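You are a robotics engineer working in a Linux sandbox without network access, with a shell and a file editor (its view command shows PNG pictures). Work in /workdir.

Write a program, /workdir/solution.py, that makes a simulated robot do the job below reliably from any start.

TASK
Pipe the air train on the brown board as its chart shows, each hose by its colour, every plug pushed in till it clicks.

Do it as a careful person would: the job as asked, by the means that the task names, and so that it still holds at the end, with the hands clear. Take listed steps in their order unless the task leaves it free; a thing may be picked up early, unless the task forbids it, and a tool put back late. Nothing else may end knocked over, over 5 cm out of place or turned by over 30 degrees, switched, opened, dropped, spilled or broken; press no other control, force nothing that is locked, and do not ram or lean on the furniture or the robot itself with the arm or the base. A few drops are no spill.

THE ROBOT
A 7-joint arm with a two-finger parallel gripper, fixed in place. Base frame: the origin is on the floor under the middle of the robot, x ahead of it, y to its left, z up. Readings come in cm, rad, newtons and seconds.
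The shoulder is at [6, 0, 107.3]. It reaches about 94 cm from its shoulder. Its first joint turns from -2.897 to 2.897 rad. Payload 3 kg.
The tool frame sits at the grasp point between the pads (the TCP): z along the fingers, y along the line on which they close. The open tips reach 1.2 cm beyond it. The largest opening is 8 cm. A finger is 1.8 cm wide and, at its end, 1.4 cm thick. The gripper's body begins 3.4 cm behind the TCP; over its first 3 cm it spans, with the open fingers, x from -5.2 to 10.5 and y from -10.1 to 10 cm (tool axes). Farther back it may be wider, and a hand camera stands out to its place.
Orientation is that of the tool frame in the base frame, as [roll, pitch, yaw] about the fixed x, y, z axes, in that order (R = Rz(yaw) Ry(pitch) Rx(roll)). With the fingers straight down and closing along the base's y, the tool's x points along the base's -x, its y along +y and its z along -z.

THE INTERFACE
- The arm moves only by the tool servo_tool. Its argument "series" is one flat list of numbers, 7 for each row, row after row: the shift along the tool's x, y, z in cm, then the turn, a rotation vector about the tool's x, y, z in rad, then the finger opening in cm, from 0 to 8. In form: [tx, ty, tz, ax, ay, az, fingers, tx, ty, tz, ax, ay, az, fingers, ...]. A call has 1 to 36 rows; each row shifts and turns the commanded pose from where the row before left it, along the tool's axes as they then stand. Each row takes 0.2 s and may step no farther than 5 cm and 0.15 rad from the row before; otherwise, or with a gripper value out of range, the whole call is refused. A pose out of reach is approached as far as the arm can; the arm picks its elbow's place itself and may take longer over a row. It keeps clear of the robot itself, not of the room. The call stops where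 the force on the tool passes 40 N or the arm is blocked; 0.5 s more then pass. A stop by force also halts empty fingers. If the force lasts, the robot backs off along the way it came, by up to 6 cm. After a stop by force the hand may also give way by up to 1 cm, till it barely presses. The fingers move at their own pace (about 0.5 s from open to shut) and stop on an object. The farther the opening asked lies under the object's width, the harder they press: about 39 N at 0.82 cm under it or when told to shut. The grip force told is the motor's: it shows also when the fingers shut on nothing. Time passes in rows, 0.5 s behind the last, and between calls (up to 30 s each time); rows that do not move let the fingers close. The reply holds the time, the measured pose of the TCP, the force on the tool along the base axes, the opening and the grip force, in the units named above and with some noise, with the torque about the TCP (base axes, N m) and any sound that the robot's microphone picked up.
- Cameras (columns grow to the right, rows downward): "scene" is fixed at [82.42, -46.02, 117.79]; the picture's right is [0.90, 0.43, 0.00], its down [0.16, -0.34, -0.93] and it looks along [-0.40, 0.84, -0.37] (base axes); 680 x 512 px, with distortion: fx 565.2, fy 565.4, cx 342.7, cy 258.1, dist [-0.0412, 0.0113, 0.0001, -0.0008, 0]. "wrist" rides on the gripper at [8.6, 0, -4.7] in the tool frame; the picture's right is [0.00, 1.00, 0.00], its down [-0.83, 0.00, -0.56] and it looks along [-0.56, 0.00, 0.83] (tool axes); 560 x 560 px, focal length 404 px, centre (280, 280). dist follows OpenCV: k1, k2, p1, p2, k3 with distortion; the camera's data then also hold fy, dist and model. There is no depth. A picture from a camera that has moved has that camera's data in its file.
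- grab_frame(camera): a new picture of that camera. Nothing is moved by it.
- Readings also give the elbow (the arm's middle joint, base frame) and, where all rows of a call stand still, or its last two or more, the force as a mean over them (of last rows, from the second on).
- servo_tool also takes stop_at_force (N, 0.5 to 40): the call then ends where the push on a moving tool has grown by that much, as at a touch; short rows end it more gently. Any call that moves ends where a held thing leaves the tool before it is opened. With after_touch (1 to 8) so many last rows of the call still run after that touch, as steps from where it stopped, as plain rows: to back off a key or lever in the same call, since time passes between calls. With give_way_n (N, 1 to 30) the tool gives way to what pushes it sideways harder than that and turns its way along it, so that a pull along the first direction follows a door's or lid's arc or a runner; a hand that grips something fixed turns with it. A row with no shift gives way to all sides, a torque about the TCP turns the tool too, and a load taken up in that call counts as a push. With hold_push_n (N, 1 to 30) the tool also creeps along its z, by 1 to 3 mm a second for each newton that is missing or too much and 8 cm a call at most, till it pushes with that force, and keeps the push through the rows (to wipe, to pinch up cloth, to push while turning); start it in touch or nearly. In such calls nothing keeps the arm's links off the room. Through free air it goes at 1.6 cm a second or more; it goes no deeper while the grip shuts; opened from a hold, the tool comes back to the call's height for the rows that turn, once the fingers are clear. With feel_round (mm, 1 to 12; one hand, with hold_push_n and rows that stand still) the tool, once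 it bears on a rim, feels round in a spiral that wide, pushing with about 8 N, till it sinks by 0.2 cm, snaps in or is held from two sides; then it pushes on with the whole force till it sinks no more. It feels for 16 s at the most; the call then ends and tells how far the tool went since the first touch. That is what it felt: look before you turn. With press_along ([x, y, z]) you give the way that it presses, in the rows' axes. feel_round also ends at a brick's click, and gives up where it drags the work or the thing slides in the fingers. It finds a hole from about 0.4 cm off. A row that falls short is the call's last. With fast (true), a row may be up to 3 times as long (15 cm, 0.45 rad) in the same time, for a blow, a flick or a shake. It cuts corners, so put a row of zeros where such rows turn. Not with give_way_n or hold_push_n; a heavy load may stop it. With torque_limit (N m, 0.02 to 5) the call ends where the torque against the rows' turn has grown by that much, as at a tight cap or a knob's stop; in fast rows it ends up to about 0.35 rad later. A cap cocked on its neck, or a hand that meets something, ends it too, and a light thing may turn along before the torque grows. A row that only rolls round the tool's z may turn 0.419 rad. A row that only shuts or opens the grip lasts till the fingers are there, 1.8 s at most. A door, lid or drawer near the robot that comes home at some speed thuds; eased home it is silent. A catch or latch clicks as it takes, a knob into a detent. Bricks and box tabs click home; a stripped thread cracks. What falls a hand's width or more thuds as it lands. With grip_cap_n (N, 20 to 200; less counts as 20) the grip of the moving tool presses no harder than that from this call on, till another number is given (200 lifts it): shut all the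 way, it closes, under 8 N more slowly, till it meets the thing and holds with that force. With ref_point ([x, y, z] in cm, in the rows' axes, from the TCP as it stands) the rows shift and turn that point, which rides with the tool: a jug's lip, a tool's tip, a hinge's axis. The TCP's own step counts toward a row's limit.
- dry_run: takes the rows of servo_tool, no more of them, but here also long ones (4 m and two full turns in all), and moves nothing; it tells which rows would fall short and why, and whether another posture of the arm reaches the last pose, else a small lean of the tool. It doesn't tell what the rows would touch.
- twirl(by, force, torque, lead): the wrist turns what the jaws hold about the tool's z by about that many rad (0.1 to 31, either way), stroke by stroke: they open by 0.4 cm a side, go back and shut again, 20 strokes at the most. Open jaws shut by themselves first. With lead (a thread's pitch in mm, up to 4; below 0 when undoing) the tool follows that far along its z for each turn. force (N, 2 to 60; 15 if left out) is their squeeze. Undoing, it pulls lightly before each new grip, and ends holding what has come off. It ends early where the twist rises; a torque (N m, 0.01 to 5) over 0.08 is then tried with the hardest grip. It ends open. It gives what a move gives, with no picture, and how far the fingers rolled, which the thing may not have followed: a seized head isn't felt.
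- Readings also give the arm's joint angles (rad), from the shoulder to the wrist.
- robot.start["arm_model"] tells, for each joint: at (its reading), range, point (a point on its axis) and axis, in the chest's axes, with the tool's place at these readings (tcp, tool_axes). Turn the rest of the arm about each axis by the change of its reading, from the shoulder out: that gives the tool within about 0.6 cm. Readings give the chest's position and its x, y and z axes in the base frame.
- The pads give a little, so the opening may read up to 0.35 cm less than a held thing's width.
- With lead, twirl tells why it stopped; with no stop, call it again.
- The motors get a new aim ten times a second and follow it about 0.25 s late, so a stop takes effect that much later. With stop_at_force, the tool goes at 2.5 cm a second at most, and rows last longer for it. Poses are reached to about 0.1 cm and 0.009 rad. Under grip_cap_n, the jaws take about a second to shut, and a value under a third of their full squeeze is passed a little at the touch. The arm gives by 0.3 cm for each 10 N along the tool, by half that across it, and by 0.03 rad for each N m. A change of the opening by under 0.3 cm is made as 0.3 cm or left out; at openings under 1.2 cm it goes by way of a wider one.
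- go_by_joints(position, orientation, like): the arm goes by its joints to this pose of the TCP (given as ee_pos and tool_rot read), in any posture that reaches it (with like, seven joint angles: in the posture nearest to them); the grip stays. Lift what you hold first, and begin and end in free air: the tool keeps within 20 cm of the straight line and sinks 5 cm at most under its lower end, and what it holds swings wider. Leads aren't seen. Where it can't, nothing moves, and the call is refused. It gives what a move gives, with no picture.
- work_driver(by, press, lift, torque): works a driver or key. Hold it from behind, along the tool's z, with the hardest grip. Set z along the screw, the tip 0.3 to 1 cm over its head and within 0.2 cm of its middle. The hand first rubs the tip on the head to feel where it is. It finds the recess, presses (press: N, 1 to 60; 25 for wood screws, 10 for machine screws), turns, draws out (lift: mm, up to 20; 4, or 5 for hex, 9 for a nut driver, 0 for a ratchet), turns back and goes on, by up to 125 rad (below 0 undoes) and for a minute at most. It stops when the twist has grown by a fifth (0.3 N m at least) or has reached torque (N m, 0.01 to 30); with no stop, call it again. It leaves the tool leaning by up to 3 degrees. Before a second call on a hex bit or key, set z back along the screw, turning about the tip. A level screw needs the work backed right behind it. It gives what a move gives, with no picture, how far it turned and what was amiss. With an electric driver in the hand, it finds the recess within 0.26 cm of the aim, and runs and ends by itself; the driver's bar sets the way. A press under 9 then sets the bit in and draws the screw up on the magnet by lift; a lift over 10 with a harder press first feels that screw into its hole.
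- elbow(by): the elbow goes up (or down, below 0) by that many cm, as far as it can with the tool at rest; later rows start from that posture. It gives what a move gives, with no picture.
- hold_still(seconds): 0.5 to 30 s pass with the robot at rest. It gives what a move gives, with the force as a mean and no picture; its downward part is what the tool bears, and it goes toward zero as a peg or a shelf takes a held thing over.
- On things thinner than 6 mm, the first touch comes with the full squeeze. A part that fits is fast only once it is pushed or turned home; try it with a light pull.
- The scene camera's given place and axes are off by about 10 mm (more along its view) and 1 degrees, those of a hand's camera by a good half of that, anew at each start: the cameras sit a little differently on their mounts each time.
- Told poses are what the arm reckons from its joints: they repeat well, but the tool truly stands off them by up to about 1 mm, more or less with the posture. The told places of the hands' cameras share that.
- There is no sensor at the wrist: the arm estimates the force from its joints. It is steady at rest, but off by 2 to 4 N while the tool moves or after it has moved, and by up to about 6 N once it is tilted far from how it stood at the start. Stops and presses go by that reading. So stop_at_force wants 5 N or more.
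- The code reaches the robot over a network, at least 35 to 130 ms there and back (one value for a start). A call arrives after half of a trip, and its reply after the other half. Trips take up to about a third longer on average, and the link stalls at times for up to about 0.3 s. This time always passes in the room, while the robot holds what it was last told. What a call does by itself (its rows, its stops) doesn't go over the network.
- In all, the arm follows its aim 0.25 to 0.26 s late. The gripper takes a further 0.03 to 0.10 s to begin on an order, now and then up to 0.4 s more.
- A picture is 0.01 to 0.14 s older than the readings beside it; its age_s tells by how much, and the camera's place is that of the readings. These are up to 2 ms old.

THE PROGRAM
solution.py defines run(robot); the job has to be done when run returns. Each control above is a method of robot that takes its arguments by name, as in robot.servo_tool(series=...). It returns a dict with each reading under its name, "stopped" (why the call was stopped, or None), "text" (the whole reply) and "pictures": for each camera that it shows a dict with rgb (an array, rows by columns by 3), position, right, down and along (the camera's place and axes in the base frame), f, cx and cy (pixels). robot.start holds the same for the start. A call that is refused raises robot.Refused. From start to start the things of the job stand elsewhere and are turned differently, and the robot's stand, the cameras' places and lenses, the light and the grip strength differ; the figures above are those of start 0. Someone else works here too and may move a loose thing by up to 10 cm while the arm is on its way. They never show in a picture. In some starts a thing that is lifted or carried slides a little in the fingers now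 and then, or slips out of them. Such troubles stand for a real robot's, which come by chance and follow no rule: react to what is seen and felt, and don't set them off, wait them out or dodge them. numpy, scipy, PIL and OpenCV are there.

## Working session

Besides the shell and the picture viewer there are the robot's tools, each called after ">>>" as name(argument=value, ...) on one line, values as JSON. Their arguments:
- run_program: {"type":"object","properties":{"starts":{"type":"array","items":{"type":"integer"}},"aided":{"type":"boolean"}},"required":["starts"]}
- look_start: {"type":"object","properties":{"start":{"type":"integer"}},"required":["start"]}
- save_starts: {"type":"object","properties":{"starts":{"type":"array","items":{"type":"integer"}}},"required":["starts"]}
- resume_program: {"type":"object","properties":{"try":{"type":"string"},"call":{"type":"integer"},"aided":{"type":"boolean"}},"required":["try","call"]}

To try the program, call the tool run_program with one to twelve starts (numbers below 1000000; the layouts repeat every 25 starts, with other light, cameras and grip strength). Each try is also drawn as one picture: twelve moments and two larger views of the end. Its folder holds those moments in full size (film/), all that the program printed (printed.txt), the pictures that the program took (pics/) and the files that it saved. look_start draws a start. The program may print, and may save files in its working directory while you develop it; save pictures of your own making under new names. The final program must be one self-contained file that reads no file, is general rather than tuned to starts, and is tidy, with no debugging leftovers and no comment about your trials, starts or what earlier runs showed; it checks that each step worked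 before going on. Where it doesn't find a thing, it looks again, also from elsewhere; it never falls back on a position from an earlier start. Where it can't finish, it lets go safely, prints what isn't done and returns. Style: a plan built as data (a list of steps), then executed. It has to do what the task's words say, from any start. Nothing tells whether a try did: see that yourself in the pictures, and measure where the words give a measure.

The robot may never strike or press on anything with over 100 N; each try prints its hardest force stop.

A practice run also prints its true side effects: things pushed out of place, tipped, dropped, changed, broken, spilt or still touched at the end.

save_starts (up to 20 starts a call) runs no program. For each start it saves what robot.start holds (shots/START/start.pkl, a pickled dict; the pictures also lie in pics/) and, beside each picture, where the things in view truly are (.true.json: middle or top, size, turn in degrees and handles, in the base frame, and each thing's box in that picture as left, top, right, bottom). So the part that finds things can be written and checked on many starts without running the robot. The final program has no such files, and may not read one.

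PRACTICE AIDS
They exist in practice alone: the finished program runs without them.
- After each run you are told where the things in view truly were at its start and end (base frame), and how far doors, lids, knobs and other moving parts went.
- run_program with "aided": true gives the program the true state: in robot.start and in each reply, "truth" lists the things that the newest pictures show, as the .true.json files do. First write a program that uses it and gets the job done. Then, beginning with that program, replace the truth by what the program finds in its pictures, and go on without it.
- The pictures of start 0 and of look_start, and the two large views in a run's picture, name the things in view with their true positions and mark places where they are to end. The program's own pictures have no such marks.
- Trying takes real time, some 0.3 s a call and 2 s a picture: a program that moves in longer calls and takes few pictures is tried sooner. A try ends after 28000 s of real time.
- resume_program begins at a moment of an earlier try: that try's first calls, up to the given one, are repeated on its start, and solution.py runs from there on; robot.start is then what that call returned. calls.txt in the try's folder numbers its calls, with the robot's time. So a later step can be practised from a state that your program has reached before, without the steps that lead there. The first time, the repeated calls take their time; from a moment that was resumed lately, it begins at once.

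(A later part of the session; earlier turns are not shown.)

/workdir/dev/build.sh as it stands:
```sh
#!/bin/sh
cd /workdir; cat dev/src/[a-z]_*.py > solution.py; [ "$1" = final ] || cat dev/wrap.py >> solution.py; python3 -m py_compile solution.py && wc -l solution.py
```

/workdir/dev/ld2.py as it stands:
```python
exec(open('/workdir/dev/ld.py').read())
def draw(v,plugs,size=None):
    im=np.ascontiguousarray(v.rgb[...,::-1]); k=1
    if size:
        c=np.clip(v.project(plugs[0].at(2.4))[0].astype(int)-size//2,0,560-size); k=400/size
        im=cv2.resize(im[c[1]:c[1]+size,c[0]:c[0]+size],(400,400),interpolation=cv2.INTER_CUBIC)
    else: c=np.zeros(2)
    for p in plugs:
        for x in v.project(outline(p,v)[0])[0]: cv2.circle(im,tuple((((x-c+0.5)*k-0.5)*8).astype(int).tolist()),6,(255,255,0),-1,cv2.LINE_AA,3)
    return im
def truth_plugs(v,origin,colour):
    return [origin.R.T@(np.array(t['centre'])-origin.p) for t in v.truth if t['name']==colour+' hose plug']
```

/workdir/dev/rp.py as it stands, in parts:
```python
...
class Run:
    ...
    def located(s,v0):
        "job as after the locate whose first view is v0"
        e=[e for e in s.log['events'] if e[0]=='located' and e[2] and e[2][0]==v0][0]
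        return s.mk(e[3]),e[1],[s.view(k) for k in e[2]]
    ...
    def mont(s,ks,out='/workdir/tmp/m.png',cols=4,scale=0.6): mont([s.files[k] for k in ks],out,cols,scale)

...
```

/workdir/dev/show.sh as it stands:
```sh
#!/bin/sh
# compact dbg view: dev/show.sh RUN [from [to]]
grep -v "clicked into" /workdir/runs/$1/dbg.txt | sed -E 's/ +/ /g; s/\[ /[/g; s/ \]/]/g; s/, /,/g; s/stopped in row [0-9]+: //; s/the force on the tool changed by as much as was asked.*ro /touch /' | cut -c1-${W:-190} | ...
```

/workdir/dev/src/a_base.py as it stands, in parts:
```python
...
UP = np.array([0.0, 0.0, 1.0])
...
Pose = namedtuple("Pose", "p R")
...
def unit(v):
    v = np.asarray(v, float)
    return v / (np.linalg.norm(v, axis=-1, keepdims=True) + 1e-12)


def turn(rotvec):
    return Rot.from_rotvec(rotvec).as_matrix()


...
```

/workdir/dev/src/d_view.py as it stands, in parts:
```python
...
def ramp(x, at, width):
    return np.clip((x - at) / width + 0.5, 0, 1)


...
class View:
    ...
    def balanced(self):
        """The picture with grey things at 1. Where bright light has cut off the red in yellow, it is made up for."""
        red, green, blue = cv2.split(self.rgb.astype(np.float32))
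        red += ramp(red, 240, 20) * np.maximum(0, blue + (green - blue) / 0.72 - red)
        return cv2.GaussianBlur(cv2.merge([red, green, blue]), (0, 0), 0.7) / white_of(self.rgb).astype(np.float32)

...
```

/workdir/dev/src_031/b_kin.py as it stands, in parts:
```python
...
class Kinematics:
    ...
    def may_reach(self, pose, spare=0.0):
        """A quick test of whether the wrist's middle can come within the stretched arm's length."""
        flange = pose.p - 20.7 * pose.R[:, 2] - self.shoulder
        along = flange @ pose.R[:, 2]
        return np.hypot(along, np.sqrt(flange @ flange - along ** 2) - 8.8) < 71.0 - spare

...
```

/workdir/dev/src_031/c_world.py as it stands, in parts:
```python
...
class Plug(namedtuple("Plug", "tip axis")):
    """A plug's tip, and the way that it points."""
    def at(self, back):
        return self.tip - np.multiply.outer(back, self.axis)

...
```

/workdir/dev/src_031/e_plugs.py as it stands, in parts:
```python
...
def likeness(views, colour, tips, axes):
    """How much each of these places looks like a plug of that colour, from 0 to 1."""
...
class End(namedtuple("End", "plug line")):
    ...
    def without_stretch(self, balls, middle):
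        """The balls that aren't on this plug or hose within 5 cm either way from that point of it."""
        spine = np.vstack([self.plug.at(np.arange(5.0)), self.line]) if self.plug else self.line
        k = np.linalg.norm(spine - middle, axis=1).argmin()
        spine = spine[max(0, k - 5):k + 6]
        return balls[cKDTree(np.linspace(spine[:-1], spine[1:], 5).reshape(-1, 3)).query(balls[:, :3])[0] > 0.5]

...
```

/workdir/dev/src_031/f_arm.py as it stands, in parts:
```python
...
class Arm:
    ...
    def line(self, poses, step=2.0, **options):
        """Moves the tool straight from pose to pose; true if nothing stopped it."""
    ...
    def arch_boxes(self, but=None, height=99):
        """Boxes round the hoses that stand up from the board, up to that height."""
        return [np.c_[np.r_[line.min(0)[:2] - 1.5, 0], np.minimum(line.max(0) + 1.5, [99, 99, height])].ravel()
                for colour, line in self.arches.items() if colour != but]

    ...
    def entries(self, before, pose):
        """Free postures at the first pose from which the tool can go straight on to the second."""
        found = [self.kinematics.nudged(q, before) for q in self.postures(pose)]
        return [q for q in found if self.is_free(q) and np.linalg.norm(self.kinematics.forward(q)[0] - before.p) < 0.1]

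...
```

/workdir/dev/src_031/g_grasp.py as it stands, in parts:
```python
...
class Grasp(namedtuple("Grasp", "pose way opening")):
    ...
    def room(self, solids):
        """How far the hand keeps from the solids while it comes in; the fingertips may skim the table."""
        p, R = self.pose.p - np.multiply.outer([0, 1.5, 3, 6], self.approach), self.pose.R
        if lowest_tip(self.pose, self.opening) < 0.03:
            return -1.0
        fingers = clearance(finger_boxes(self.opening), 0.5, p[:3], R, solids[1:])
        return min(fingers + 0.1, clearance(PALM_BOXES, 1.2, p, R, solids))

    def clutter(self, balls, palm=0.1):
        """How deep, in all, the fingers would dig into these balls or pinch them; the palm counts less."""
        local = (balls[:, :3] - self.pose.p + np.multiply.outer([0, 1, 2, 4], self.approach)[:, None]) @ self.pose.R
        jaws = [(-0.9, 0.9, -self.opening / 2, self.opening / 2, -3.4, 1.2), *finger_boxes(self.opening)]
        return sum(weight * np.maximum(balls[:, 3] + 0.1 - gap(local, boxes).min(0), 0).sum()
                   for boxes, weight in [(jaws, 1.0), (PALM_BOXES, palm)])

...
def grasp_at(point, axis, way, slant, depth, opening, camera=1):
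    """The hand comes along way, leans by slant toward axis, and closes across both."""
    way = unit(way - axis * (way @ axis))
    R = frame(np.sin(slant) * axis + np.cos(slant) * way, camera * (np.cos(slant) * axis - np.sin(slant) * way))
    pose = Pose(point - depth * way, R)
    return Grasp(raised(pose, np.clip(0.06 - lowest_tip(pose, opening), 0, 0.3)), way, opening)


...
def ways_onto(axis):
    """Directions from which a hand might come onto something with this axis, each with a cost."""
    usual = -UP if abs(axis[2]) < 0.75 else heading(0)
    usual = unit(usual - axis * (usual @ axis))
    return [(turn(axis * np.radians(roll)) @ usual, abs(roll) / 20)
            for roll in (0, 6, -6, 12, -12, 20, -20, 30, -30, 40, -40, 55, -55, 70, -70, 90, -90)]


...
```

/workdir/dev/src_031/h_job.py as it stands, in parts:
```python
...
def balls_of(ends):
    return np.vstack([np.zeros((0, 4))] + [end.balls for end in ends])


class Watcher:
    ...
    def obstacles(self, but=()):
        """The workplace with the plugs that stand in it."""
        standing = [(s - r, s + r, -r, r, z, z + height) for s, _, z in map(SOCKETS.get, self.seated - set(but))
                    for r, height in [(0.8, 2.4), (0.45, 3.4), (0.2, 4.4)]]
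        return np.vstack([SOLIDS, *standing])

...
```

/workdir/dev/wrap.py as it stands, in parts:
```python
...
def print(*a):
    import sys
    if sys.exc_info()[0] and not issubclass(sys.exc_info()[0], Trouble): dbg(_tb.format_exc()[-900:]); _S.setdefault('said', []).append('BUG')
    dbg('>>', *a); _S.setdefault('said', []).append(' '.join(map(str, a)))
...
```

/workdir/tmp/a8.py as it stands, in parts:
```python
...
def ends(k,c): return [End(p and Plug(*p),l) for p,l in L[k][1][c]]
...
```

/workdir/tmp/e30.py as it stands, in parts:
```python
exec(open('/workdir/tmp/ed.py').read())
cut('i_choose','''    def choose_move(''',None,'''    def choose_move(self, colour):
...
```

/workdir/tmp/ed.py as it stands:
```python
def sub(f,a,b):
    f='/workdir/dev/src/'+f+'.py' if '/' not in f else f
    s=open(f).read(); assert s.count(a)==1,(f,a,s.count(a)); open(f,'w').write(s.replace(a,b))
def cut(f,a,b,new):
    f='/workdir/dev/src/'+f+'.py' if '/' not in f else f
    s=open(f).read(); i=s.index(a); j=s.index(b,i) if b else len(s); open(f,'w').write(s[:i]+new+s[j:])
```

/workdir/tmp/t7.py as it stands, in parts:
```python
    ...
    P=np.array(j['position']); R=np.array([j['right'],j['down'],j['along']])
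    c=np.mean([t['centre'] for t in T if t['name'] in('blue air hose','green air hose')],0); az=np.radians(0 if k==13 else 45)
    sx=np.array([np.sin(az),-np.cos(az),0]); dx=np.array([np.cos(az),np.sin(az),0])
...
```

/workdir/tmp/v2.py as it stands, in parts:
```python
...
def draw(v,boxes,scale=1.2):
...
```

View /workdir/tmp/m.png

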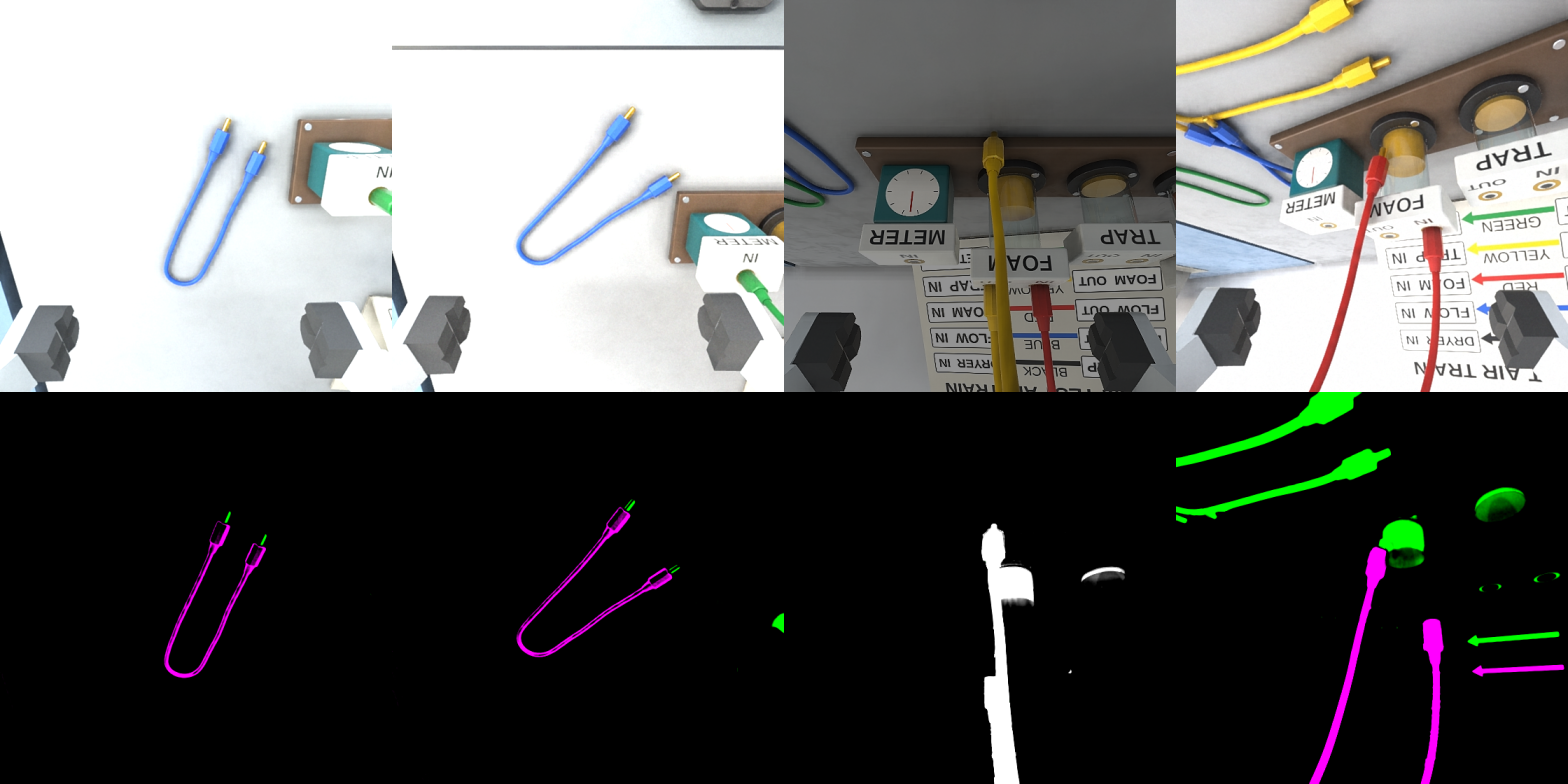

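```bash
cd /workdir; cat > tmp/e1.py <<'E'
exec(open('/workdir/tmp/ed.py').read())
sub('d_view','''Where bright light has cut off the red in yellow, it is made up for."""''','''What bright light has cut off from yellow and blue is made up for."""''')
sub('d_view','''        return cv2.GaussianBlur(cv2.merge''','''        blue += ramp(blue, 245, 15) * np.clip(red + (green - red) / 0.3 - blue, 0, 60)
        return cv2.GaussianBlur(cv2.merge''')
E
python tmp/e1.py; dev/build.sh; W=200 dev/show.sh 032_start21 | grep -v refused | grep -v '^ ' | grep -n -i 'yellow\|RESEAT\|touch' | cut -c1-230;  cat > tmp/t1.py <<'E'
exec(open('/workdir/dev/rp.py').read())
np.set_printoptions(precision=2,suppress=True,linewidth=200)
rows=[]
for run,v0 in [('032_start21',43),('032_start21',48),('032_start21',51),('032_start24',24)]:
    j,c,vs=Run(run).located(v0); p=j.ends[c][0].plug
    print(p.at(2.4),p.axis,likeness(vs,c,*p),[np.round(t,1).tolist() for v in vs for t in truth_plugs(v,v.origin,c) if abs(t[1])>0.5])
    rows.append(np.hstack([cv2.resize(draw(v,[p],150),(330,330)) for v in vs]))
cv2.imwrite('tmp/m.png',np.vstack(rows))
E
python tmp/t1.py
```

```text
1983 solution.py
2:[60 #54 v17] survey {'red': [(True,38),(True,38)],'yellow': [(True,38),(True,38)],'green': [(True,38),(True,38)],'blue': [(True,38),(True,38)],'black': [(True,38)]} set()
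10:[206 #155 v34] located yellow [31,32,33] (([26.3,-15.2,0.9],[-0.98,-0.19,-0.04]),38,[-6.6,-5.7]) (([26.3,-10.3,0.9],[-0.99,-0.16,-0.05]),38,[5.3,-6.1]) err [0.2,0.2]
13:[273 #203 v41] located yellow [38,39,40] (([24.4,-3.2,6.7],[0.19,0.16,-0.97]),14,np.False_) err [0.1]
14:[273 #203 v41] RESEAT [24.39 -3.23 6.69] ('FOAM OUT',array([0.,1.,0.]),array([-5.21,-3.23,-5.41]),'FOAM OUT','50',array([27.94,-5.9 ,6.69])) 2s
17:[325 #240 v46] located yellow [43,44,45] (([28.2,-5.7,1.9],[-0.04,0.21,-0.98]),19,np.False_) err [1.2] truth [[29.6,-0.1,12.1],[29.1,-6.4,2.3]]
18:[325 #240 v46] RESEAT [28.2 -5.73 1.9] ('FOAM OUT',array([0.,1.,0.]),array([-1.4 ,-5.73,-10.2]),'FOAM OUT','30',array([30.81,-5.78,1.9])) 2s
21:[374 #274 v51] located yellow [48,49,50] (([29.6,-4.8,2.1],[0.11,0.24,-0.97]),15,np.False_) err [1.9] truth [[29.6,-0.1,12.1],[30.6,-6.4,2.3]]
22:[374 #274 v51] RESEAT [29.65 -4.82 2.1] ('FOAM OUT',array([-0.17,0.98,0.]),array([-0.79,-4.75,-10.]),'FOAM OUT','30',array([30.94,-4.63,2.1])) 2s
23:[386 #280 v51] ! servo_tool [] touch [-4.5,2.5,5.1] w 2.17
24:[387 #280 v51] >> pipe the yellow hose: the open hand stopped short of its grasp
25:[403 #293 v54] located yellow [51,52,53] (([30.1,-5.4,2.1],[0.07,0.29,-0.96]),25,np.False_) err [1.2] truth [[29.6,-0.1,12.1],[30.8,-6.4,2.3]]
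26:[403 #293 v54] RESEAT [30.07 -5.4 2.15] ('FOAM OUT',array([-0.5 ,0.87,0.]),array([-2.29,-4.91,-9.95]),'FOAM OUT','0',array([27.31,-4.91,2.15])) 2s
29:[450 #326 v59] located yellow [56,57,58] (([27.2,-6.7,2.3],[0.22,0.12,-0.97]),14,np.False_) err [0.3]
[28.2  -5.73  1.9 ] [-0.04  0.21 -0.98] [0.85] [[27.9, -6.4, 2.3], [27.9, -6.4, 2.3], [29.1, -6.4, 2.3]]
[29.65 -4.82  2.1 ] [ 0.11  0.24 -0.97] [0.87] [[29.6, -6.6, 2.3], [28.8, -6.4, 3.3], [30.6, -6.4, 2.3]]
[30.07 -5.4   2.15] [ 0.07  0.29 -0.96] [0.81] [[29.8, -6.7, 2.3], [29.2, -7.5, 3.0], [30.8, -6.4, 2.3]]
[28.85 -3.52  5.48] [-0.08  0.03 -1.  ] [0.71] [[29.0, -3.6, 6.6], [29.0, -3.6, 6.6], [29.0, -3.6, 6.6]]
```

View /workdir/tmp/m.png

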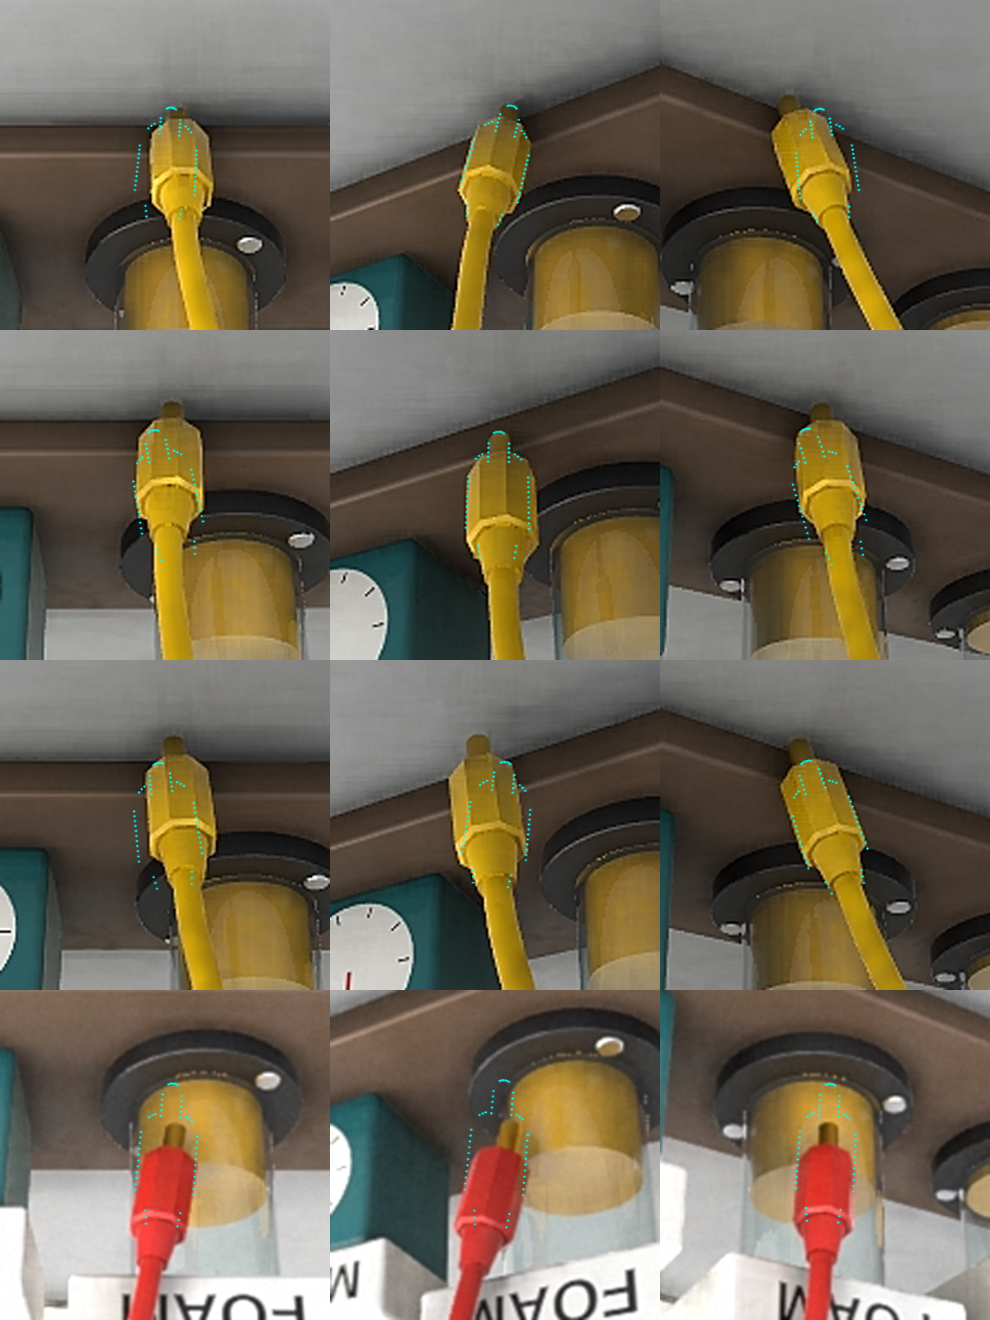

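```bash
cd /workdir; cat > tmp/t3.py <<'E'
exec(open('/workdir/dev/rp.py').read())
np.set_printoptions(precision=1,suppress=True,linewidth=200)
n=0; bad=[]
for d in sorted(glob.glob('runs/02[678]_*')+glob.glob('runs/03[02]_*')):
    if d.endswith('032_start24'): continue
    R=Run(d)
    for e in R.log['events']:
        if e[0]!='located' or not e[2]: continue
        c=e[1]; V=[R.log['views'][k] for k in e[2]]; o=Pose(*V[0]['origin'])
        T=[[o.R.T@(np.array(t['centre'])-o.p) for t in v['truth'] if t['name']==c+' hose plug'] for v in V]
        for p,l in e[3]['ends'][c]:
            if not p: continue
            p=Plug(*p); n+=1
            near=[min(t,key=lambda x:np.linalg.norm(x-p.at(2.4))) for t in T if t]
            if not near: continue
            err=np.linalg.norm(near[-1]-p.at(2.4)); moved=np.ptp(near,axis=0).max()
            if err>0.45: print(d[5:],e[2][0],c,p.at(2.4),'d',p.at(2.4)-near[-1],'moved %.1f'%moved)
print(n)
E
python tmp/t3.py
```

```text
026_start0 78 blue [16.9 -3.2  9.7] d [-0.1 -0.3 -0.5] moved 0.0
026_start0 86 blue [17.  -3.2  9.6] d [-0.1 -0.3 -0.6] moved 0.0
026_start4 111 green [40.7  4.7  5. ] d [-0.   0.5 -0. ] moved 0.0
027_start32 88 blue [-3.6  4.3  2.9] d [ 0.1 -0.5 -1.1] moved 0.0
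027_start32 173 blue [-0.1  1.8  9.9] d [-0.1  1.8 -0.7] moved 0.0
028_start36 145 black [22.4 -0.3  2.7] d [52.4  8.5  2. ] moved 0.0
028_start36 151 black [-8.9 -3.4  6.1] d [21.1  5.4  5.4] moved 0.0
030_start106 87 blue [ 7.2 -5.2  3.6] d [-0.4  1.2  1.2] moved 1.2
030_start106 91 blue [ 7.8 -5.7  1.7] d [-0.5  0.7 -0.7] moved 0.6
030_start106 96 blue [ 7.7 -5.4  1.9] d [-0.5  0.6 -0.5] moved 0.6
030_start107 28 red [20.5 -5.1  3.9] d [0.3 1.  1.6] moved 1.6
030_start107 32 red [20.7 -5.5  2. ] d [-0.   0.4 -0.4] moved 0.6
030_start111 29 red [28.4 -6.2  2.3] d [-0.  -0.1 -0.4] moved 0.1
030_start111 33 red [25.2 -6.3  1.9] d [-0.1 -0.1 -0.5] moved 0.0
030_start114 65 green [33.3 -4.9  3. ] d [-0.5  0.5 -0.5] moved 0.8
030_start114 73 green [33.8 -5.8  3.7] d [ 0.7 -0.6  0.2] moved 1.3
032_start21 43 yellow [28.2 -5.7  1.9] d [-0.9  0.6 -0.4] moved 1.2
032_start21 48 yellow [29.6 -4.8  2.1] d [-0.9  1.6 -0.2] moved 1.8
032_start21 51 yellow [30.1 -5.4  2.1] d [-0.7  1.  -0.1] moved 1.6
668
```

```bash
cd /workdir; cat > tmp/t1.py <<'E'
exec(open('/workdir/dev/rp.py').read())
np.set_printoptions(precision=1,suppress=True,linewidth=200)
for run,v0 in [('032_start21',43),('032_start21',48),('030_start106',87),('030_start107',28),('030_start114',65)]:
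    R=Run(run); j,c,vs=R.located(v0)
    print(run,v0,'hanging',j.hanging[c],'box',j.arm.arch_boxes()[list(j.arm.arches).index(c)])
    print('  line',j.ends[c][0].line[::3].tolist().__len__(), np.round(j.ends[c][0].line[::4],1).tolist())
    for v in vs:
        o=v.origin; t=[t for t in v.truth if t['name']==c+' air hose']
        print('   tcp',v.tool.p,'cam',v.camera.p,[np.round(x,1).tolist() for x in truth_plugs(v,o,c) if abs(x[1])>0.5], t and (o.R.T@(np.array(t[0]['centre'])-o.p), t[0].get('size')))
R=Run('032_start21'); R.mont([48,49,50],cols=3,scale=0.8)
E
python tmp/t1.py
```

```text
032_start21 43 hanging [27.9 -5.9  6.7] box [26.4 31.1 -7.4  1.5  0.  29.4]
  line 7 [[28.2, -6.2, 4.1], [27.7, -7.6, 7.8], [27.0, -9.1, 11.5], [26.6, -11.1, 14.9], [25.9, -13.1, 18.3]]
   tcp [ 28.  -14.5  18.8] cam [ 27.9 -24.4  18.1] [[27.9, -6.4, 2.3]] (array([27.2, -7.7, 16.4]), None)
   tcp [ 22.7 -13.2  18.7] cam [ 18.  -21.9  18. ] [[27.9, -6.4, 2.3]] (array([27.2, -7.7, 16.4]), None)
   tcp [ 33.2 -13.2  18.7] cam [ 37.7 -22.   18. ] [[29.1, -6.4, 2.3]] (array([27.3, -7.7, 16.3]), None)
032_start21 48 hanging [30.8 -5.8  1.9] box [28.1 32.3 -7.3  1.5  0.  26.7]
  line 5 [[29.2, -5.2, 4.3], [29.4, -6.2, 8.1], [29.4, -7.5, 11.9], [29.3, -8.9, 15.6]]
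   tcp [ 30.8 -14.5  15.1] cam [ 30.7 -24.4  14.3] [[29.6, -6.6, 2.3]] (array([29.3, -8.2, 16.3]), None)
   tcp [ 25.6 -13.2  15. ] cam [ 20.9 -21.9  14.3] [[28.8, -6.4, 3.3]] (array([26.7, -7.4, 16.9]), None)
   tcp [ 36.  -13.3  15.1] cam [ 40.5 -22.   14.4] [[30.6, -6.4, 2.3]] (array([30.7, -8. , 16.4]), None)
030_start106 87 hanging [ 7.2 -4.8  3.4] box [ 5.7 13.9 -6.3  1.5  0.  27.3]
  line 5 [[7.0, -5.5, 5.8], [6.7, -6.5, 9.7], [6.3, -8.8, 12.9], [4.8, -10.7, 16.0]]
   tcp [  7.1 -14.5  15.5] cam [  6.8 -23.9  15.3] [[7.3, -5.3, 3.6]] (array([ 6.9, -6.4, 17. ]), None)
   tcp [  2.  -13.2  15.5] cam [ -2.8 -21.4  15.3] [[7.4, -5.2, 3.6]] (array([ 7. , -6.4, 17. ]), None)
   tcp [ 12.4 -13.2  15.4] cam [ 16.4 -21.7  15.2] [[7.7, -6.4, 2.4]] (array([ 7.2, -6.7, 16.3]), None)
030_start107 28 hanging [19.5 -5.7  0.3] box [18.  27.3 -7.2  1.5  0.  25.4]
  line 8 [[20.4, -5.3, 6.3], [19.7, -5.8, 10.2], [18.3, -7.2, 13.7], [16.5, -9.5, 16.2], [14.6, -13.0, 15.9], [12.7, -16.5, 15.7]]
   tcp [ 19.6 -14.6  15.1] cam [ 19.7 -24.3  14.8] [[20.4, -5.1, 3.9]] (array([19.7, -5.7, 17.1]), None)
   tcp [ 14.4 -13.3  15.2] cam [  9.9 -21.9  14.8] [[20.4, -5.1, 3.9]] (array([19.7, -5.7, 17.1]), None)
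   tcp [ 24.7 -13.3  15.1] cam [ 29.3 -21.8  14.8] [[20.2, -6.0, 2.3]] (array([19.7, -6.3, 16.1]), None)
030_start114 65 hanging [33.3 -5.2  3.6] box [31.8 37.8 -6.7  1.5  0.  26.8]
  line 13 [[33.0, -5.5, 5.1], [32.3, -6.4, 9.0], [31.5, -7.6, 12.7], [30.6, -9.1, 16.3], [28.0, -7.8, 18.3], [25.3, -4.8, 18.7], [22.6, -1.9, 19.0], [19.9, 1.1, 19.3], [17.2, 4.0, 19.6], [14.5, 6.9, 19.9]]
   tcp [ 33.3 -14.5  15.7] cam [ 32.7 -23.9  15.1] [[32.9, -5.3, 3.5]] (array([32.3, -5.8, 16.8]), None)
   tcp [ 28.2 -13.3  15.6] cam [ 23.2 -21.3  15.1] [[32.9, -5.4, 3.5]] (array([32.3, -5.9, 16.8]), None)
   tcp [ 38.5 -13.3  15.7] cam [ 42.4 -21.9  15.2] [[33.8, -5.4, 3.5]] (array([32.5, -6. , 16.7]), None)
```

View /workdir/tmp/m.png

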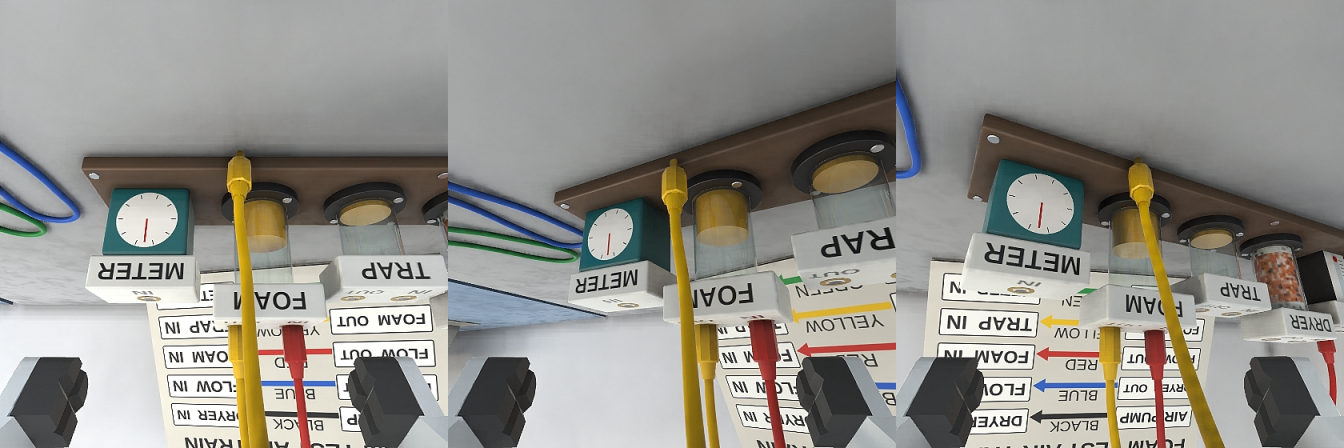

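```bash
cd /workdir; W=200 dev/show.sh 032_start22 | grep -v refused | grep -v '^ ' | grep -A30 -m1 'located blue' | cut -c1-200 | head -24; cat > tmp/t1.py <<'E'
exec(open('/workdir/dev/rp.py').read())
np.set_printoptions(precision=1,suppress=True,linewidth=200)
R=Run('032_start22')
vs=[e[2][0] for e in R.log['events'] if e[0]=='located' and e[1]=='blue']; print(vs)
j,c,V=R.located(vs[0]); print(j.arm.kinematics.shoulder); print(np.round(j.ends[c][0].line[::3,:2],1).tolist())
R.mont([vs[0],vs[0]+1,vs[0]+2,vs[0]+3],cols=4,scale=0.65)
E
python tmp/t1.py
```

```text
[453 #333 v66] located blue [63,64,65] (([43.2,-0.6,0.8],[0.1,-1.0,-0.02]),38,[5.0,-6.0]) (([45.6,-1.4,0.8],[-0.06,-1.0,-0.02]),38,[-5.4,-5.2]) err [0.3,0.2]
[453 #333 v66] MOVE arc -2 [45.67 -1.12 0.81] z [-0.21 0.73 -0.65] by [9.47 -11.36 0.] turn 18 top 6 3s
[474 #344 v67] ! servo_tool [] touch [-0.2,-0.2,1.8] w 3.31
[475 #344 v67] >> pipe the blue hose: the open hand stopped short of its grasp
[491 #358 v70] located blue [67,68,69] (([43.2,-0.6,0.8],[0.09,-0.99,-0.05]),38,[4.8,-6.5]) (([45.6,-1.4,0.8],[-0.06,-1.0,-0.02]),38,[-5.4,-5.2]) err [0.2,0.2]
[491 #358 v70] MOVE arc -2 [45.65 -1.11 0.81] z [-0.21 0.73 -0.65] by [9.52 -11.32 0.] turn 18 top 6 3s
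[510 #368 v71] ! servo_tool [] touch [1.0,-1.3,1.0] w 3.31
[511 #368 v71] >> pipe the blue hose: the open hand stopped short of its grasp
[528 #382 v74] located blue [71,72,73] (([43.2,-0.6,0.8],[0.1,-0.99,-0.01]),38,[5.0,-6.3]) (([45.6,-1.4,0.8],[-0.06,-1.0,-0.04]),38,[-5.7,-5.1]) err [0.2,0.2]
[528 #382 v74] MOVE arc -2 [45.65 -1.12 0.82] z [-0.21 0.74 -0.64] by [9.39 -11.43 0.] turn 18 top 6 3s
[547 #392 v75] ! servo_tool [] touch [0.5,-2.3,1.3] w 3.39
[548 #392 v75] >> pipe the blue hose: the open hand stopped short of its grasp
[564 #406 v78] located blue [75,76,77] (([43.3,-0.6,0.8],[0.1,-0.99,-0.04]),38,[5.1,-6.1]) (([45.6,-1.4,0.8],[-0.06,-1.0,-0.03]),38,[-5.3,-5.1]) err [0.2,0.2]
[564 #406 v78] MOVE arc -2 [45.64 -1.12 0.79] z [-0.21 0.73 -0.65] by [-2.84 -13.85 0.31] turn -87 top 35 4s
[577 #412 v78] other posture [-0.21 -0.02 0.5 2.29 -0.58 0.86 -1.41] [0.13 -0.02 0.16 2.29 -0.59 0.87 -1.4]
[589 #420 v79] ! servo_tool [] touch [1.1,0.2,2.7] w 3.35
[591 #420 v79] >> pipe the blue hose: the open hand stopped short of its grasp
[612 #437 v82] located blue [79,80,81] (([43.3,-0.6,0.8],[0.1,-0.99,-0.04]),38,[4.9,-6.4]) (([45.6,-1.4,0.8],[-0.06,-1.0,-0.04]),38,[-5.6,-4.9]) err [0.2,0.2]
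[612 #437 v82] MOVE arc -2 [45.65 -1.11 0.8] z [-0.21 0.74 -0.64] by [-2.85 -13.86 0.3] turn -87 top 35 4s
[633 #447 v83] ! servo_tool [] touch [2.0,-0.3,0.8] w 3.35
[634 #447 v83] >> pipe the blue hose: the open hand stopped short of its grasp
[656 #464 v86] located blue [83,84,85] (([43.1,-0.6,0.8],[0.09,-0.99,-0.04]),38,[5.0,-6.3]) (([45.6,-1.4,0.8],[-0.06,-1.0,-0.03]),38,[-5.4,-5.3]) err [0.2,0.2]
[656 #464 v86] MOVE arc -2 [45.66 -1.11 0.79] z [-0.21 0.73 -0.65] by [-2.85 -13.87 0.31] turn -87 top 35 4s
[676 #474 v87] ! servo_tool [] touch [0.9,-0.9,0.1] w 3.31
[63, 67, 71, 75, 79, 83, 87, 107, 111, 115, 130, 134, 137]
[ 15.1 -56.4  33.2]
[[43.0, 1.6], [42.8, 4.6], [42.4, 7.6], [42.0, 10.5], [41.9, 13.5], [41.9, 16.5], [44.1, 18.3], [46.4, 16.7], [46.7, 13.7], [46.6, 10.8], [46.3, 7.8], [46.0, 4.8], [45.8, 1.8]]
```

View /workdir/tmp/m.png

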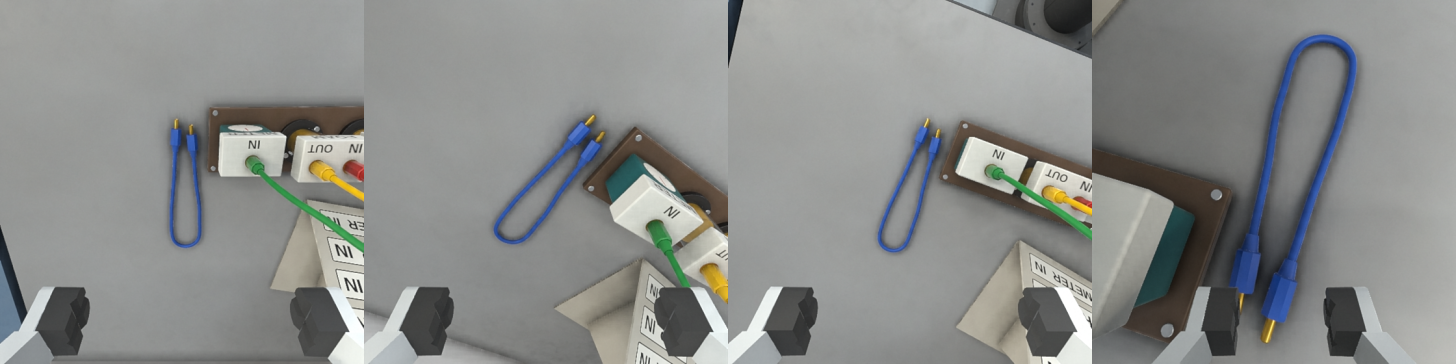

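>>> save_starts(starts=[1020,1021,1022,1023,1024])

```text
shots/1020: start.pkl, pics/000_scene.true.json, pics/000_wrist.true.json
shots/1021: start.pkl, pics/000_scene.true.json, pics/000_wrist.true.json
shots/1022: start.pkl, pics/000_scene.true.json, pics/000_wrist.true.json
shots/1023: start.pkl, pics/000_scene.true.json, pics/000_wrist.true.json
shots/1024: start.pkl, pics/000_scene.true.json, pics/000_wrist.true.json
```

```bash
cd /workdir; python -c "
import json;d=json.load(open('shots/1000/pics/000_scene.true.json'));print(json.dumps(d)[:1500])"
```

```text
{"time_s": 0.0, "things": [{"name": "blue air hose", "centre": [80.5, 24.2, 74.5], "corners": [[73.2, 17.8, 74.9], [88.1, 26.3, 74.3], [86.7, 29.0, 74.3], [71.6, 23.2, 74.7]], "top_z": 74.9, "box": [504, 373, 632, 400]}, {"name": "blue hose plug", "centre": [71.1, 16.7, 74.8], "size": [1.5, 1.5, 4.8], "yaw": 25.0, "tilt": 88, "foot_top_z": [73.9, 75.6], "box": [473, 393, 510, 407]}, {"name": "blue hose plug", "centre": [69.5, 22.2, 74.7], "size": [1.5, 1.5, 4.8], "yaw": -93.0, "tilt": 90, "foot_top_z": [74.0, 75.5], "box": [469, 370, 504, 382]}, {"name": "red air hose", "centre": [25.3, 37.2, 74.4], "corners": [[18.4, 40.8, 74.3], [30.3, 29.8, 74.7], [34.0, 33.0, 74.7], [20.2, 43.3, 74.3]], "top_z": 74.7, "box": [244, 273, 297, 308]}, {"name": "red hose plug", "centre": [35.7, 31.5, 74.7], "size": [1.5, 1.5, 4.8], "yaw": 43.0, "tilt": 90, "foot_top_z": [74.0, 75.5], "box": [295, 302, 309, 316]}, {"name": "red hose plug", "centre": [32.0, 28.3, 74.7], "size": [1.5, 1.5, 4.8], "yaw": 42.0, "tilt": 90, "foot_top_z": [74.0, 75.5], "box": [268, 305, 282, 320]}, {"name": "yellow air hose", "centre": [50.7, 21.1, 74.4], "corners": [[41.4, 23.5, 74.7], [55.9, 16.0, 74.3], [58.2, 18.9, 74.3], [44.4, 27.3, 74.7]],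 "top_z": 74.7, "box": [310, 327, 404, 385]}, {"name": "yellow hose plug", "centre": [39.4, 24.6, 74.7], "size": [1.5, 1.5, 4.8], "yaw": -125.0, "tilt": 90, "foot_top_z": [74.0, 75.5], "box": [294, 323, 314, 338]}, {"name": "yellow hose plug", "centre": [42.4, 28.4, 74.7], "si
```

```bash
cd /workdir; cat > tmp/t4.py <<'E'
exec(open('/workdir/dev/rp.py').read())
import json
np.set_printoptions(precision=1,suppress=True,linewidth=200)
org={}
for d in sorted(glob.glob('runs/*_start*/log.pkl')):
    try: L=pickle.load(open(d,'rb')); org[int(d.split('start')[1].split('/')[0])%25]=Pose(*L['views'][-1]['origin'])
    except Exception: pass
# layouts without a log: from the seated plugs at the end
for n,p,yaw in [(15,(42.3,50.5),-45),(16,(35.3,43.4),-45),(17,(28.2,50.4),-45),(18,(49.4,43.4),-45),(19,(65.6,0.8),-90),(20,(35.2,43.4),-45),(23,(35.2,50.5),-45)]:
    org[n]=Pose(np.r_[p,74.],turn(UP*np.radians(yaw)))
names=set()
for n in range(25):
    T=json.load(open('shots/%d/pics/000_scene.true.json'%(1000+n)))['things']; o=org[n]; names|={t['name'] for t in T}
    B=lambda x:(np.array(x)-o.p)@o.R
    c=[t for t in T if 'chart' in t['name']]
    bl=[B(t['centre'])[:2].round(0).tolist() for t in T if t['name'].startswith('blue')]
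    if c and n==0: print(c[0])
    print(n,c and (B(c[0]['centre']),c[0].get('size'),round(c[0].get('yaw',0)-np.degrees(np.arctan2(o.R[1,0],o.R[0,0]))), np.round(B(c[0]['corners'])[:,:2]).tolist() if 'corners' in c[0] else ''),bl)
print(names)
E
python tmp/t4.py
```

```text
0 [] [[51.0, 13.0], [49.0, 1.0], [44.0, 4.0]]
1 [] [[52.0, -4.0], [53.0, -16.0], [48.0, -14.0]]
2 [] [[51.0, 8.0], [49.0, -4.0], [45.0, -1.0]]
3 (array([20.9, 26. , 13.3]), [42.0, 19.3, 26.5], 16, '') [[45.0, 8.0], [50.0, -2.0], [46.0, -3.0]]
4 [] [[51.0, -2.0], [49.0, -14.0], [45.0, -11.0]]
5 [] [[43.0, 9.0], [49.0, -1.0], [44.0, -2.0]]
6 (array([ 1.6, 21.3, 13.3]), [42.0, 19.3, 26.5], -1, '') [[43.0, 3.0], [49.0, -6.0], [45.0, -8.0]]
7 [] [[51.0, 8.0], [50.0, -4.0], [46.0, -1.0]]
8 (array([15.9, 29.9, 13.2]), [42.0, 19.3, 26.5], 18, '') [[42.0, -7.0], [35.0, -16.0], [38.0, -17.0]]
9 [] [[49.0, -4.0], [49.0, -16.0], [44.0, -14.0]]
10 (array([ 8.3, 25.2, 13.3]), [42.0, 19.3, 26.5], -1, '') [[47.0, 7.0], [48.0, -5.0], [43.0, -4.0]]
11 [] [[47.0, 4.0], [48.0, -8.0], [43.0, -7.0]]
12 [] [[42.0, 6.0], [50.0, -2.0], [44.0, -5.0]]
13 [] [[50.0, 11.0], [51.0, -1.0], [44.0, 1.0]]
14 [] [[47.0, 4.0], [51.0, -7.0], [46.0, -7.0]]
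15 [] [[48.0, 2.0], [48.0, -10.0], [43.0, -8.0]]
16 (array([ 8.9, 21.5, 13.3]), [42.0, 19.3, 26.5], -10, '') [[48.0, 3.0], [49.0, -8.0], [44.0, -7.0]]
17 [] [[44.0, -1.0], [47.0, -12.0], [43.0, -12.0]]
18 [] [[42.0, 7.0], [50.0, -2.0], [45.0, -4.0]]
19 [] [[54.0, -1.0], [46.0, -10.0], [45.0, -7.0]]
20 (array([12.2, 19.2, 13.3]), [42.0, 19.3, 26.5], 4, '') [[47.0, 10.0], [50.0, -2.0], [45.0, -1.0]]
21 [] [[47.0, -4.0], [49.0, -15.0], [47.0, -14.0]]
22 [] [[44.0, 10.0], [46.0, -2.0], [43.0, -1.0]]
23 [] [[54.0, 11.0], [50.0, -1.0], [46.0, 3.0]]
24 [] [[44.0, 2.0], [46.0, -10.0], [43.0, -9.0]]
{'yellow hose plug', 'green hose plug', 'black air hose', 'yellow air hose', 'green air hose', 'red air hose', 'black hose plug', 'blue air hose', 'red hose plug', 'air train chart', 'blue hose plug'}
```

```bash
cd /workdir; W=200 dev/show.sh 032_start24 | grep -v refused | grep -v '^ ' | grep -A40 -m1 'located blue' | grep -v yellow | cut -c1-170 | head -14; cat > tmp/t1.py <<'E'
exec(open('/workdir/dev/rp.py').read())
np.set_printoptions(precision=1,suppress=True,linewidth=200)
for run,v0 in [('032_start22',63),('029_start60',164)]:
    j,c,vs=Run(run).located(v0); obst=j.obstacles(); balls=balls_of(sum(j.ends.values(),[])); res=[]
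    for ei,end in enumerate(j.ends[c]):
        H=[('pin',end.plug.at(0.6),end.plug.axis,0.28),('body',end.plug.at(2.7),end.plug.axis,0.72),('sleeve',end.plug.at(4.5),end.plug.axis,0.42)]+[(k,end.line[k],unit(end.line[k-1]-end.line[k+1]),0.32) for k in (1,2,3,5,7)]
        for (name,pt,ax,r),skew,slant,camera,spare in product(H,(0,20,-20,35,-35,50,-50),(0,25,-25,48,-48,60,-60),(1,-1),(1.3,0.7)):
            way=ways_onto(ax)[0][0]; op=2*r+spare+0.03*abs(skew); sl=np.radians(slant)
            depth = 1.2 * np.cos(sl) + 0.9 * abs(np.sin(sl)) - min(0.8, pt[2] - 0.06)
            g=grasp_at(pt,turn(way*np.radians(skew))@ax,way,sl,depth,op,camera)
            if not j.arm.kinematics.may_reach(g.before) or (room:=g.room(obst))<0.4: continue
            res.append((g.clutter(end.without_stretch(balls,pt)),ei,name,skew,slant,camera,spare,room,g))
    res.sort(key=lambda r:r[0]); print(run,len(res)); n=collections.Counter() if 0 else {}
    for r in res:
        if n.get(r[2],0)<3 and j.arm.entries(r[-1].before,r[-1].pose): n[r[2]]=n.get(r[2],0)+1; print('  %.2f'%r[0],r[1:7],'%.1f'%r[7])
E
python tmp/t1.py
```

```text
[900 #625 v129] located blue [126,127,128] (([45.5,-9.8,1.4],[0.22,-0.97,0.07]),38,[4.3,-4.2]) (([43.4,-8.8,1.0],[-0.24,-0.96,0.16]),38,[-4.1,-6.0]) err [0.1,0.1]
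[900 #625 v129] MOVE arc -2 [45.4 -9.55 1.36] z [0.02 -0.07 -1.] by [5.8 -4.87 0.] turn 12 top 6 3s
[916 #633 v130] ! servo_tool [] touch [-1.7,1.0,4.1] w 3.31
[917 #633 v130] >> pipe the blue hose: the open hand stopped short of its grasp
[932 #646 v133] located blue [130,131,132] (([44.9,-9.9,1.0],[0.17,-0.99,-0.03]),38,[2.2,-4.0]) (([42.9,-8.7,0.9],[-0.32,-0.94,0.14]),38,[-4.4,-6.0]) err [0.1,0.1]
[932 #646 v133] MOVE arc -2 [44.87 -9.57 0.99] z [0.07 -0.39 -0.92] by [8.54 -4.63 0.] turn 18 top 6 4s
[945 #652 v134] ! servo_tool [] touch [-0.5,1.1,1.7] w 2.79
[947 #652 v134] >> pipe the blue hose: the open hand stopped short of its grasp
[961 #665 v137] located blue [134,135,136] (([44.5,-9.8,1.0],[0.15,-0.99,-0.02]),38,[2.6,-4.0]) (([42.6,-8.7,0.9],[-0.31,-0.94,0.15]),38,[-4.2,-5.8]) err [0.1,0.0]
[961 #665 v137] MOVE arc -2 [44.42 -9.46 1.01] z [-0. 0.02 -1.] by [8.94 -4.86 0.] turn 24 top 5 3s
[974 #672 v138] ! servo_tool [] touch [0.3,1.2,0.1] w 3.39
[976 #672 v138] >> pipe the blue hose: the open hand stopped short of its grasp
[992 #686 v141] located blue [138,139,140] (([44.2,-9.9,1.1],[0.15,-0.99,-0.04]),38,[4.2,-4.5]) (([42.3,-8.7,1.0],[-0.32,-0.94,0.13]),38,[-4.1,-5.7]) err [0.2,0.1]
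[992 #686 v141] MOVE arc -2 [44.13 -9.57 1.07] z [0.06 -0.38 -0.92] by [-1.34 0.59 0.03] turn -98 top 35 3s
032_start22 48
  0.00 (1, 'pin', -35, -48, -1, 1.3) 0.6
  0.00 (1, 'pin', -35, -48, -1, 0.7) 0.6
  0.00 (1, 'pin', -50, 0, 1, 1.3) 0.8
  0.87 (1, 1, -50, -48, -1, 0.7) 0.9
  0.96 (1, 'body', -50, -48, -1, 1.3) 0.7
  0.97 (1, 'body', -50, -48, -1, 0.7) 0.7
  1.09 (1, 1, -50, -25, 1, 0.7) 0.5
  1.13 (1, 'body', -50, -25, 1, 1.3) 1.4
  1.43 (1, 1, -50, -48, -1, 1.3) 0.9
  1.88 (1, 'sleeve', -50, -48, -1, 0.7) 0.7
  2.11 (1, 'sleeve', -35, -48, -1, 0.7) 0.6
  2.17 (1, 'sleeve', -50, -48, -1, 1.3) 0.7
029_start60 68
  0.00 (1, 3, -50, -48, -1, 0.7) 1.2
  0.24 (1, 'pin', -50, -48, -1, 1.3) 0.8
  0.24 (1, 'pin', -50, -48, -1, 0.7) 0.8
  0.33 (1, 'pin', -35, 0, 1, 1.3) 1.2
  0.40 (1, 2, -50, -48, -1, 0.7) 1.2
  1.12 (1, 2, -50, -48, -1, 1.3) 1.3
  1.41 (1, 'body', -50, 0, 1, 1.3) 0.6
  1.71 (1, 'body', -50, 0, 1, 0.7) 0.7
  1.81 (1, 'body', -50, -48, -1, 0.7) 0.5
  1.91 (1, 1, -50, -48, -1, 0.7) 1.0
  2.20 (1, 1, -35, -48, -1, 0.7) 1.0
  2.25 (1, 1, -50, -25, 1, 0.7) 1.0
  2.92 (1, 'sleeve', -50, -48, -1, 0.7) 0.8
  3.20 (1, 'sleeve', -50, -25, 1, 0.7) 1.3
  3.20 (1, 'sleeve', -50, -25, -1, 0.7) 1.1
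```

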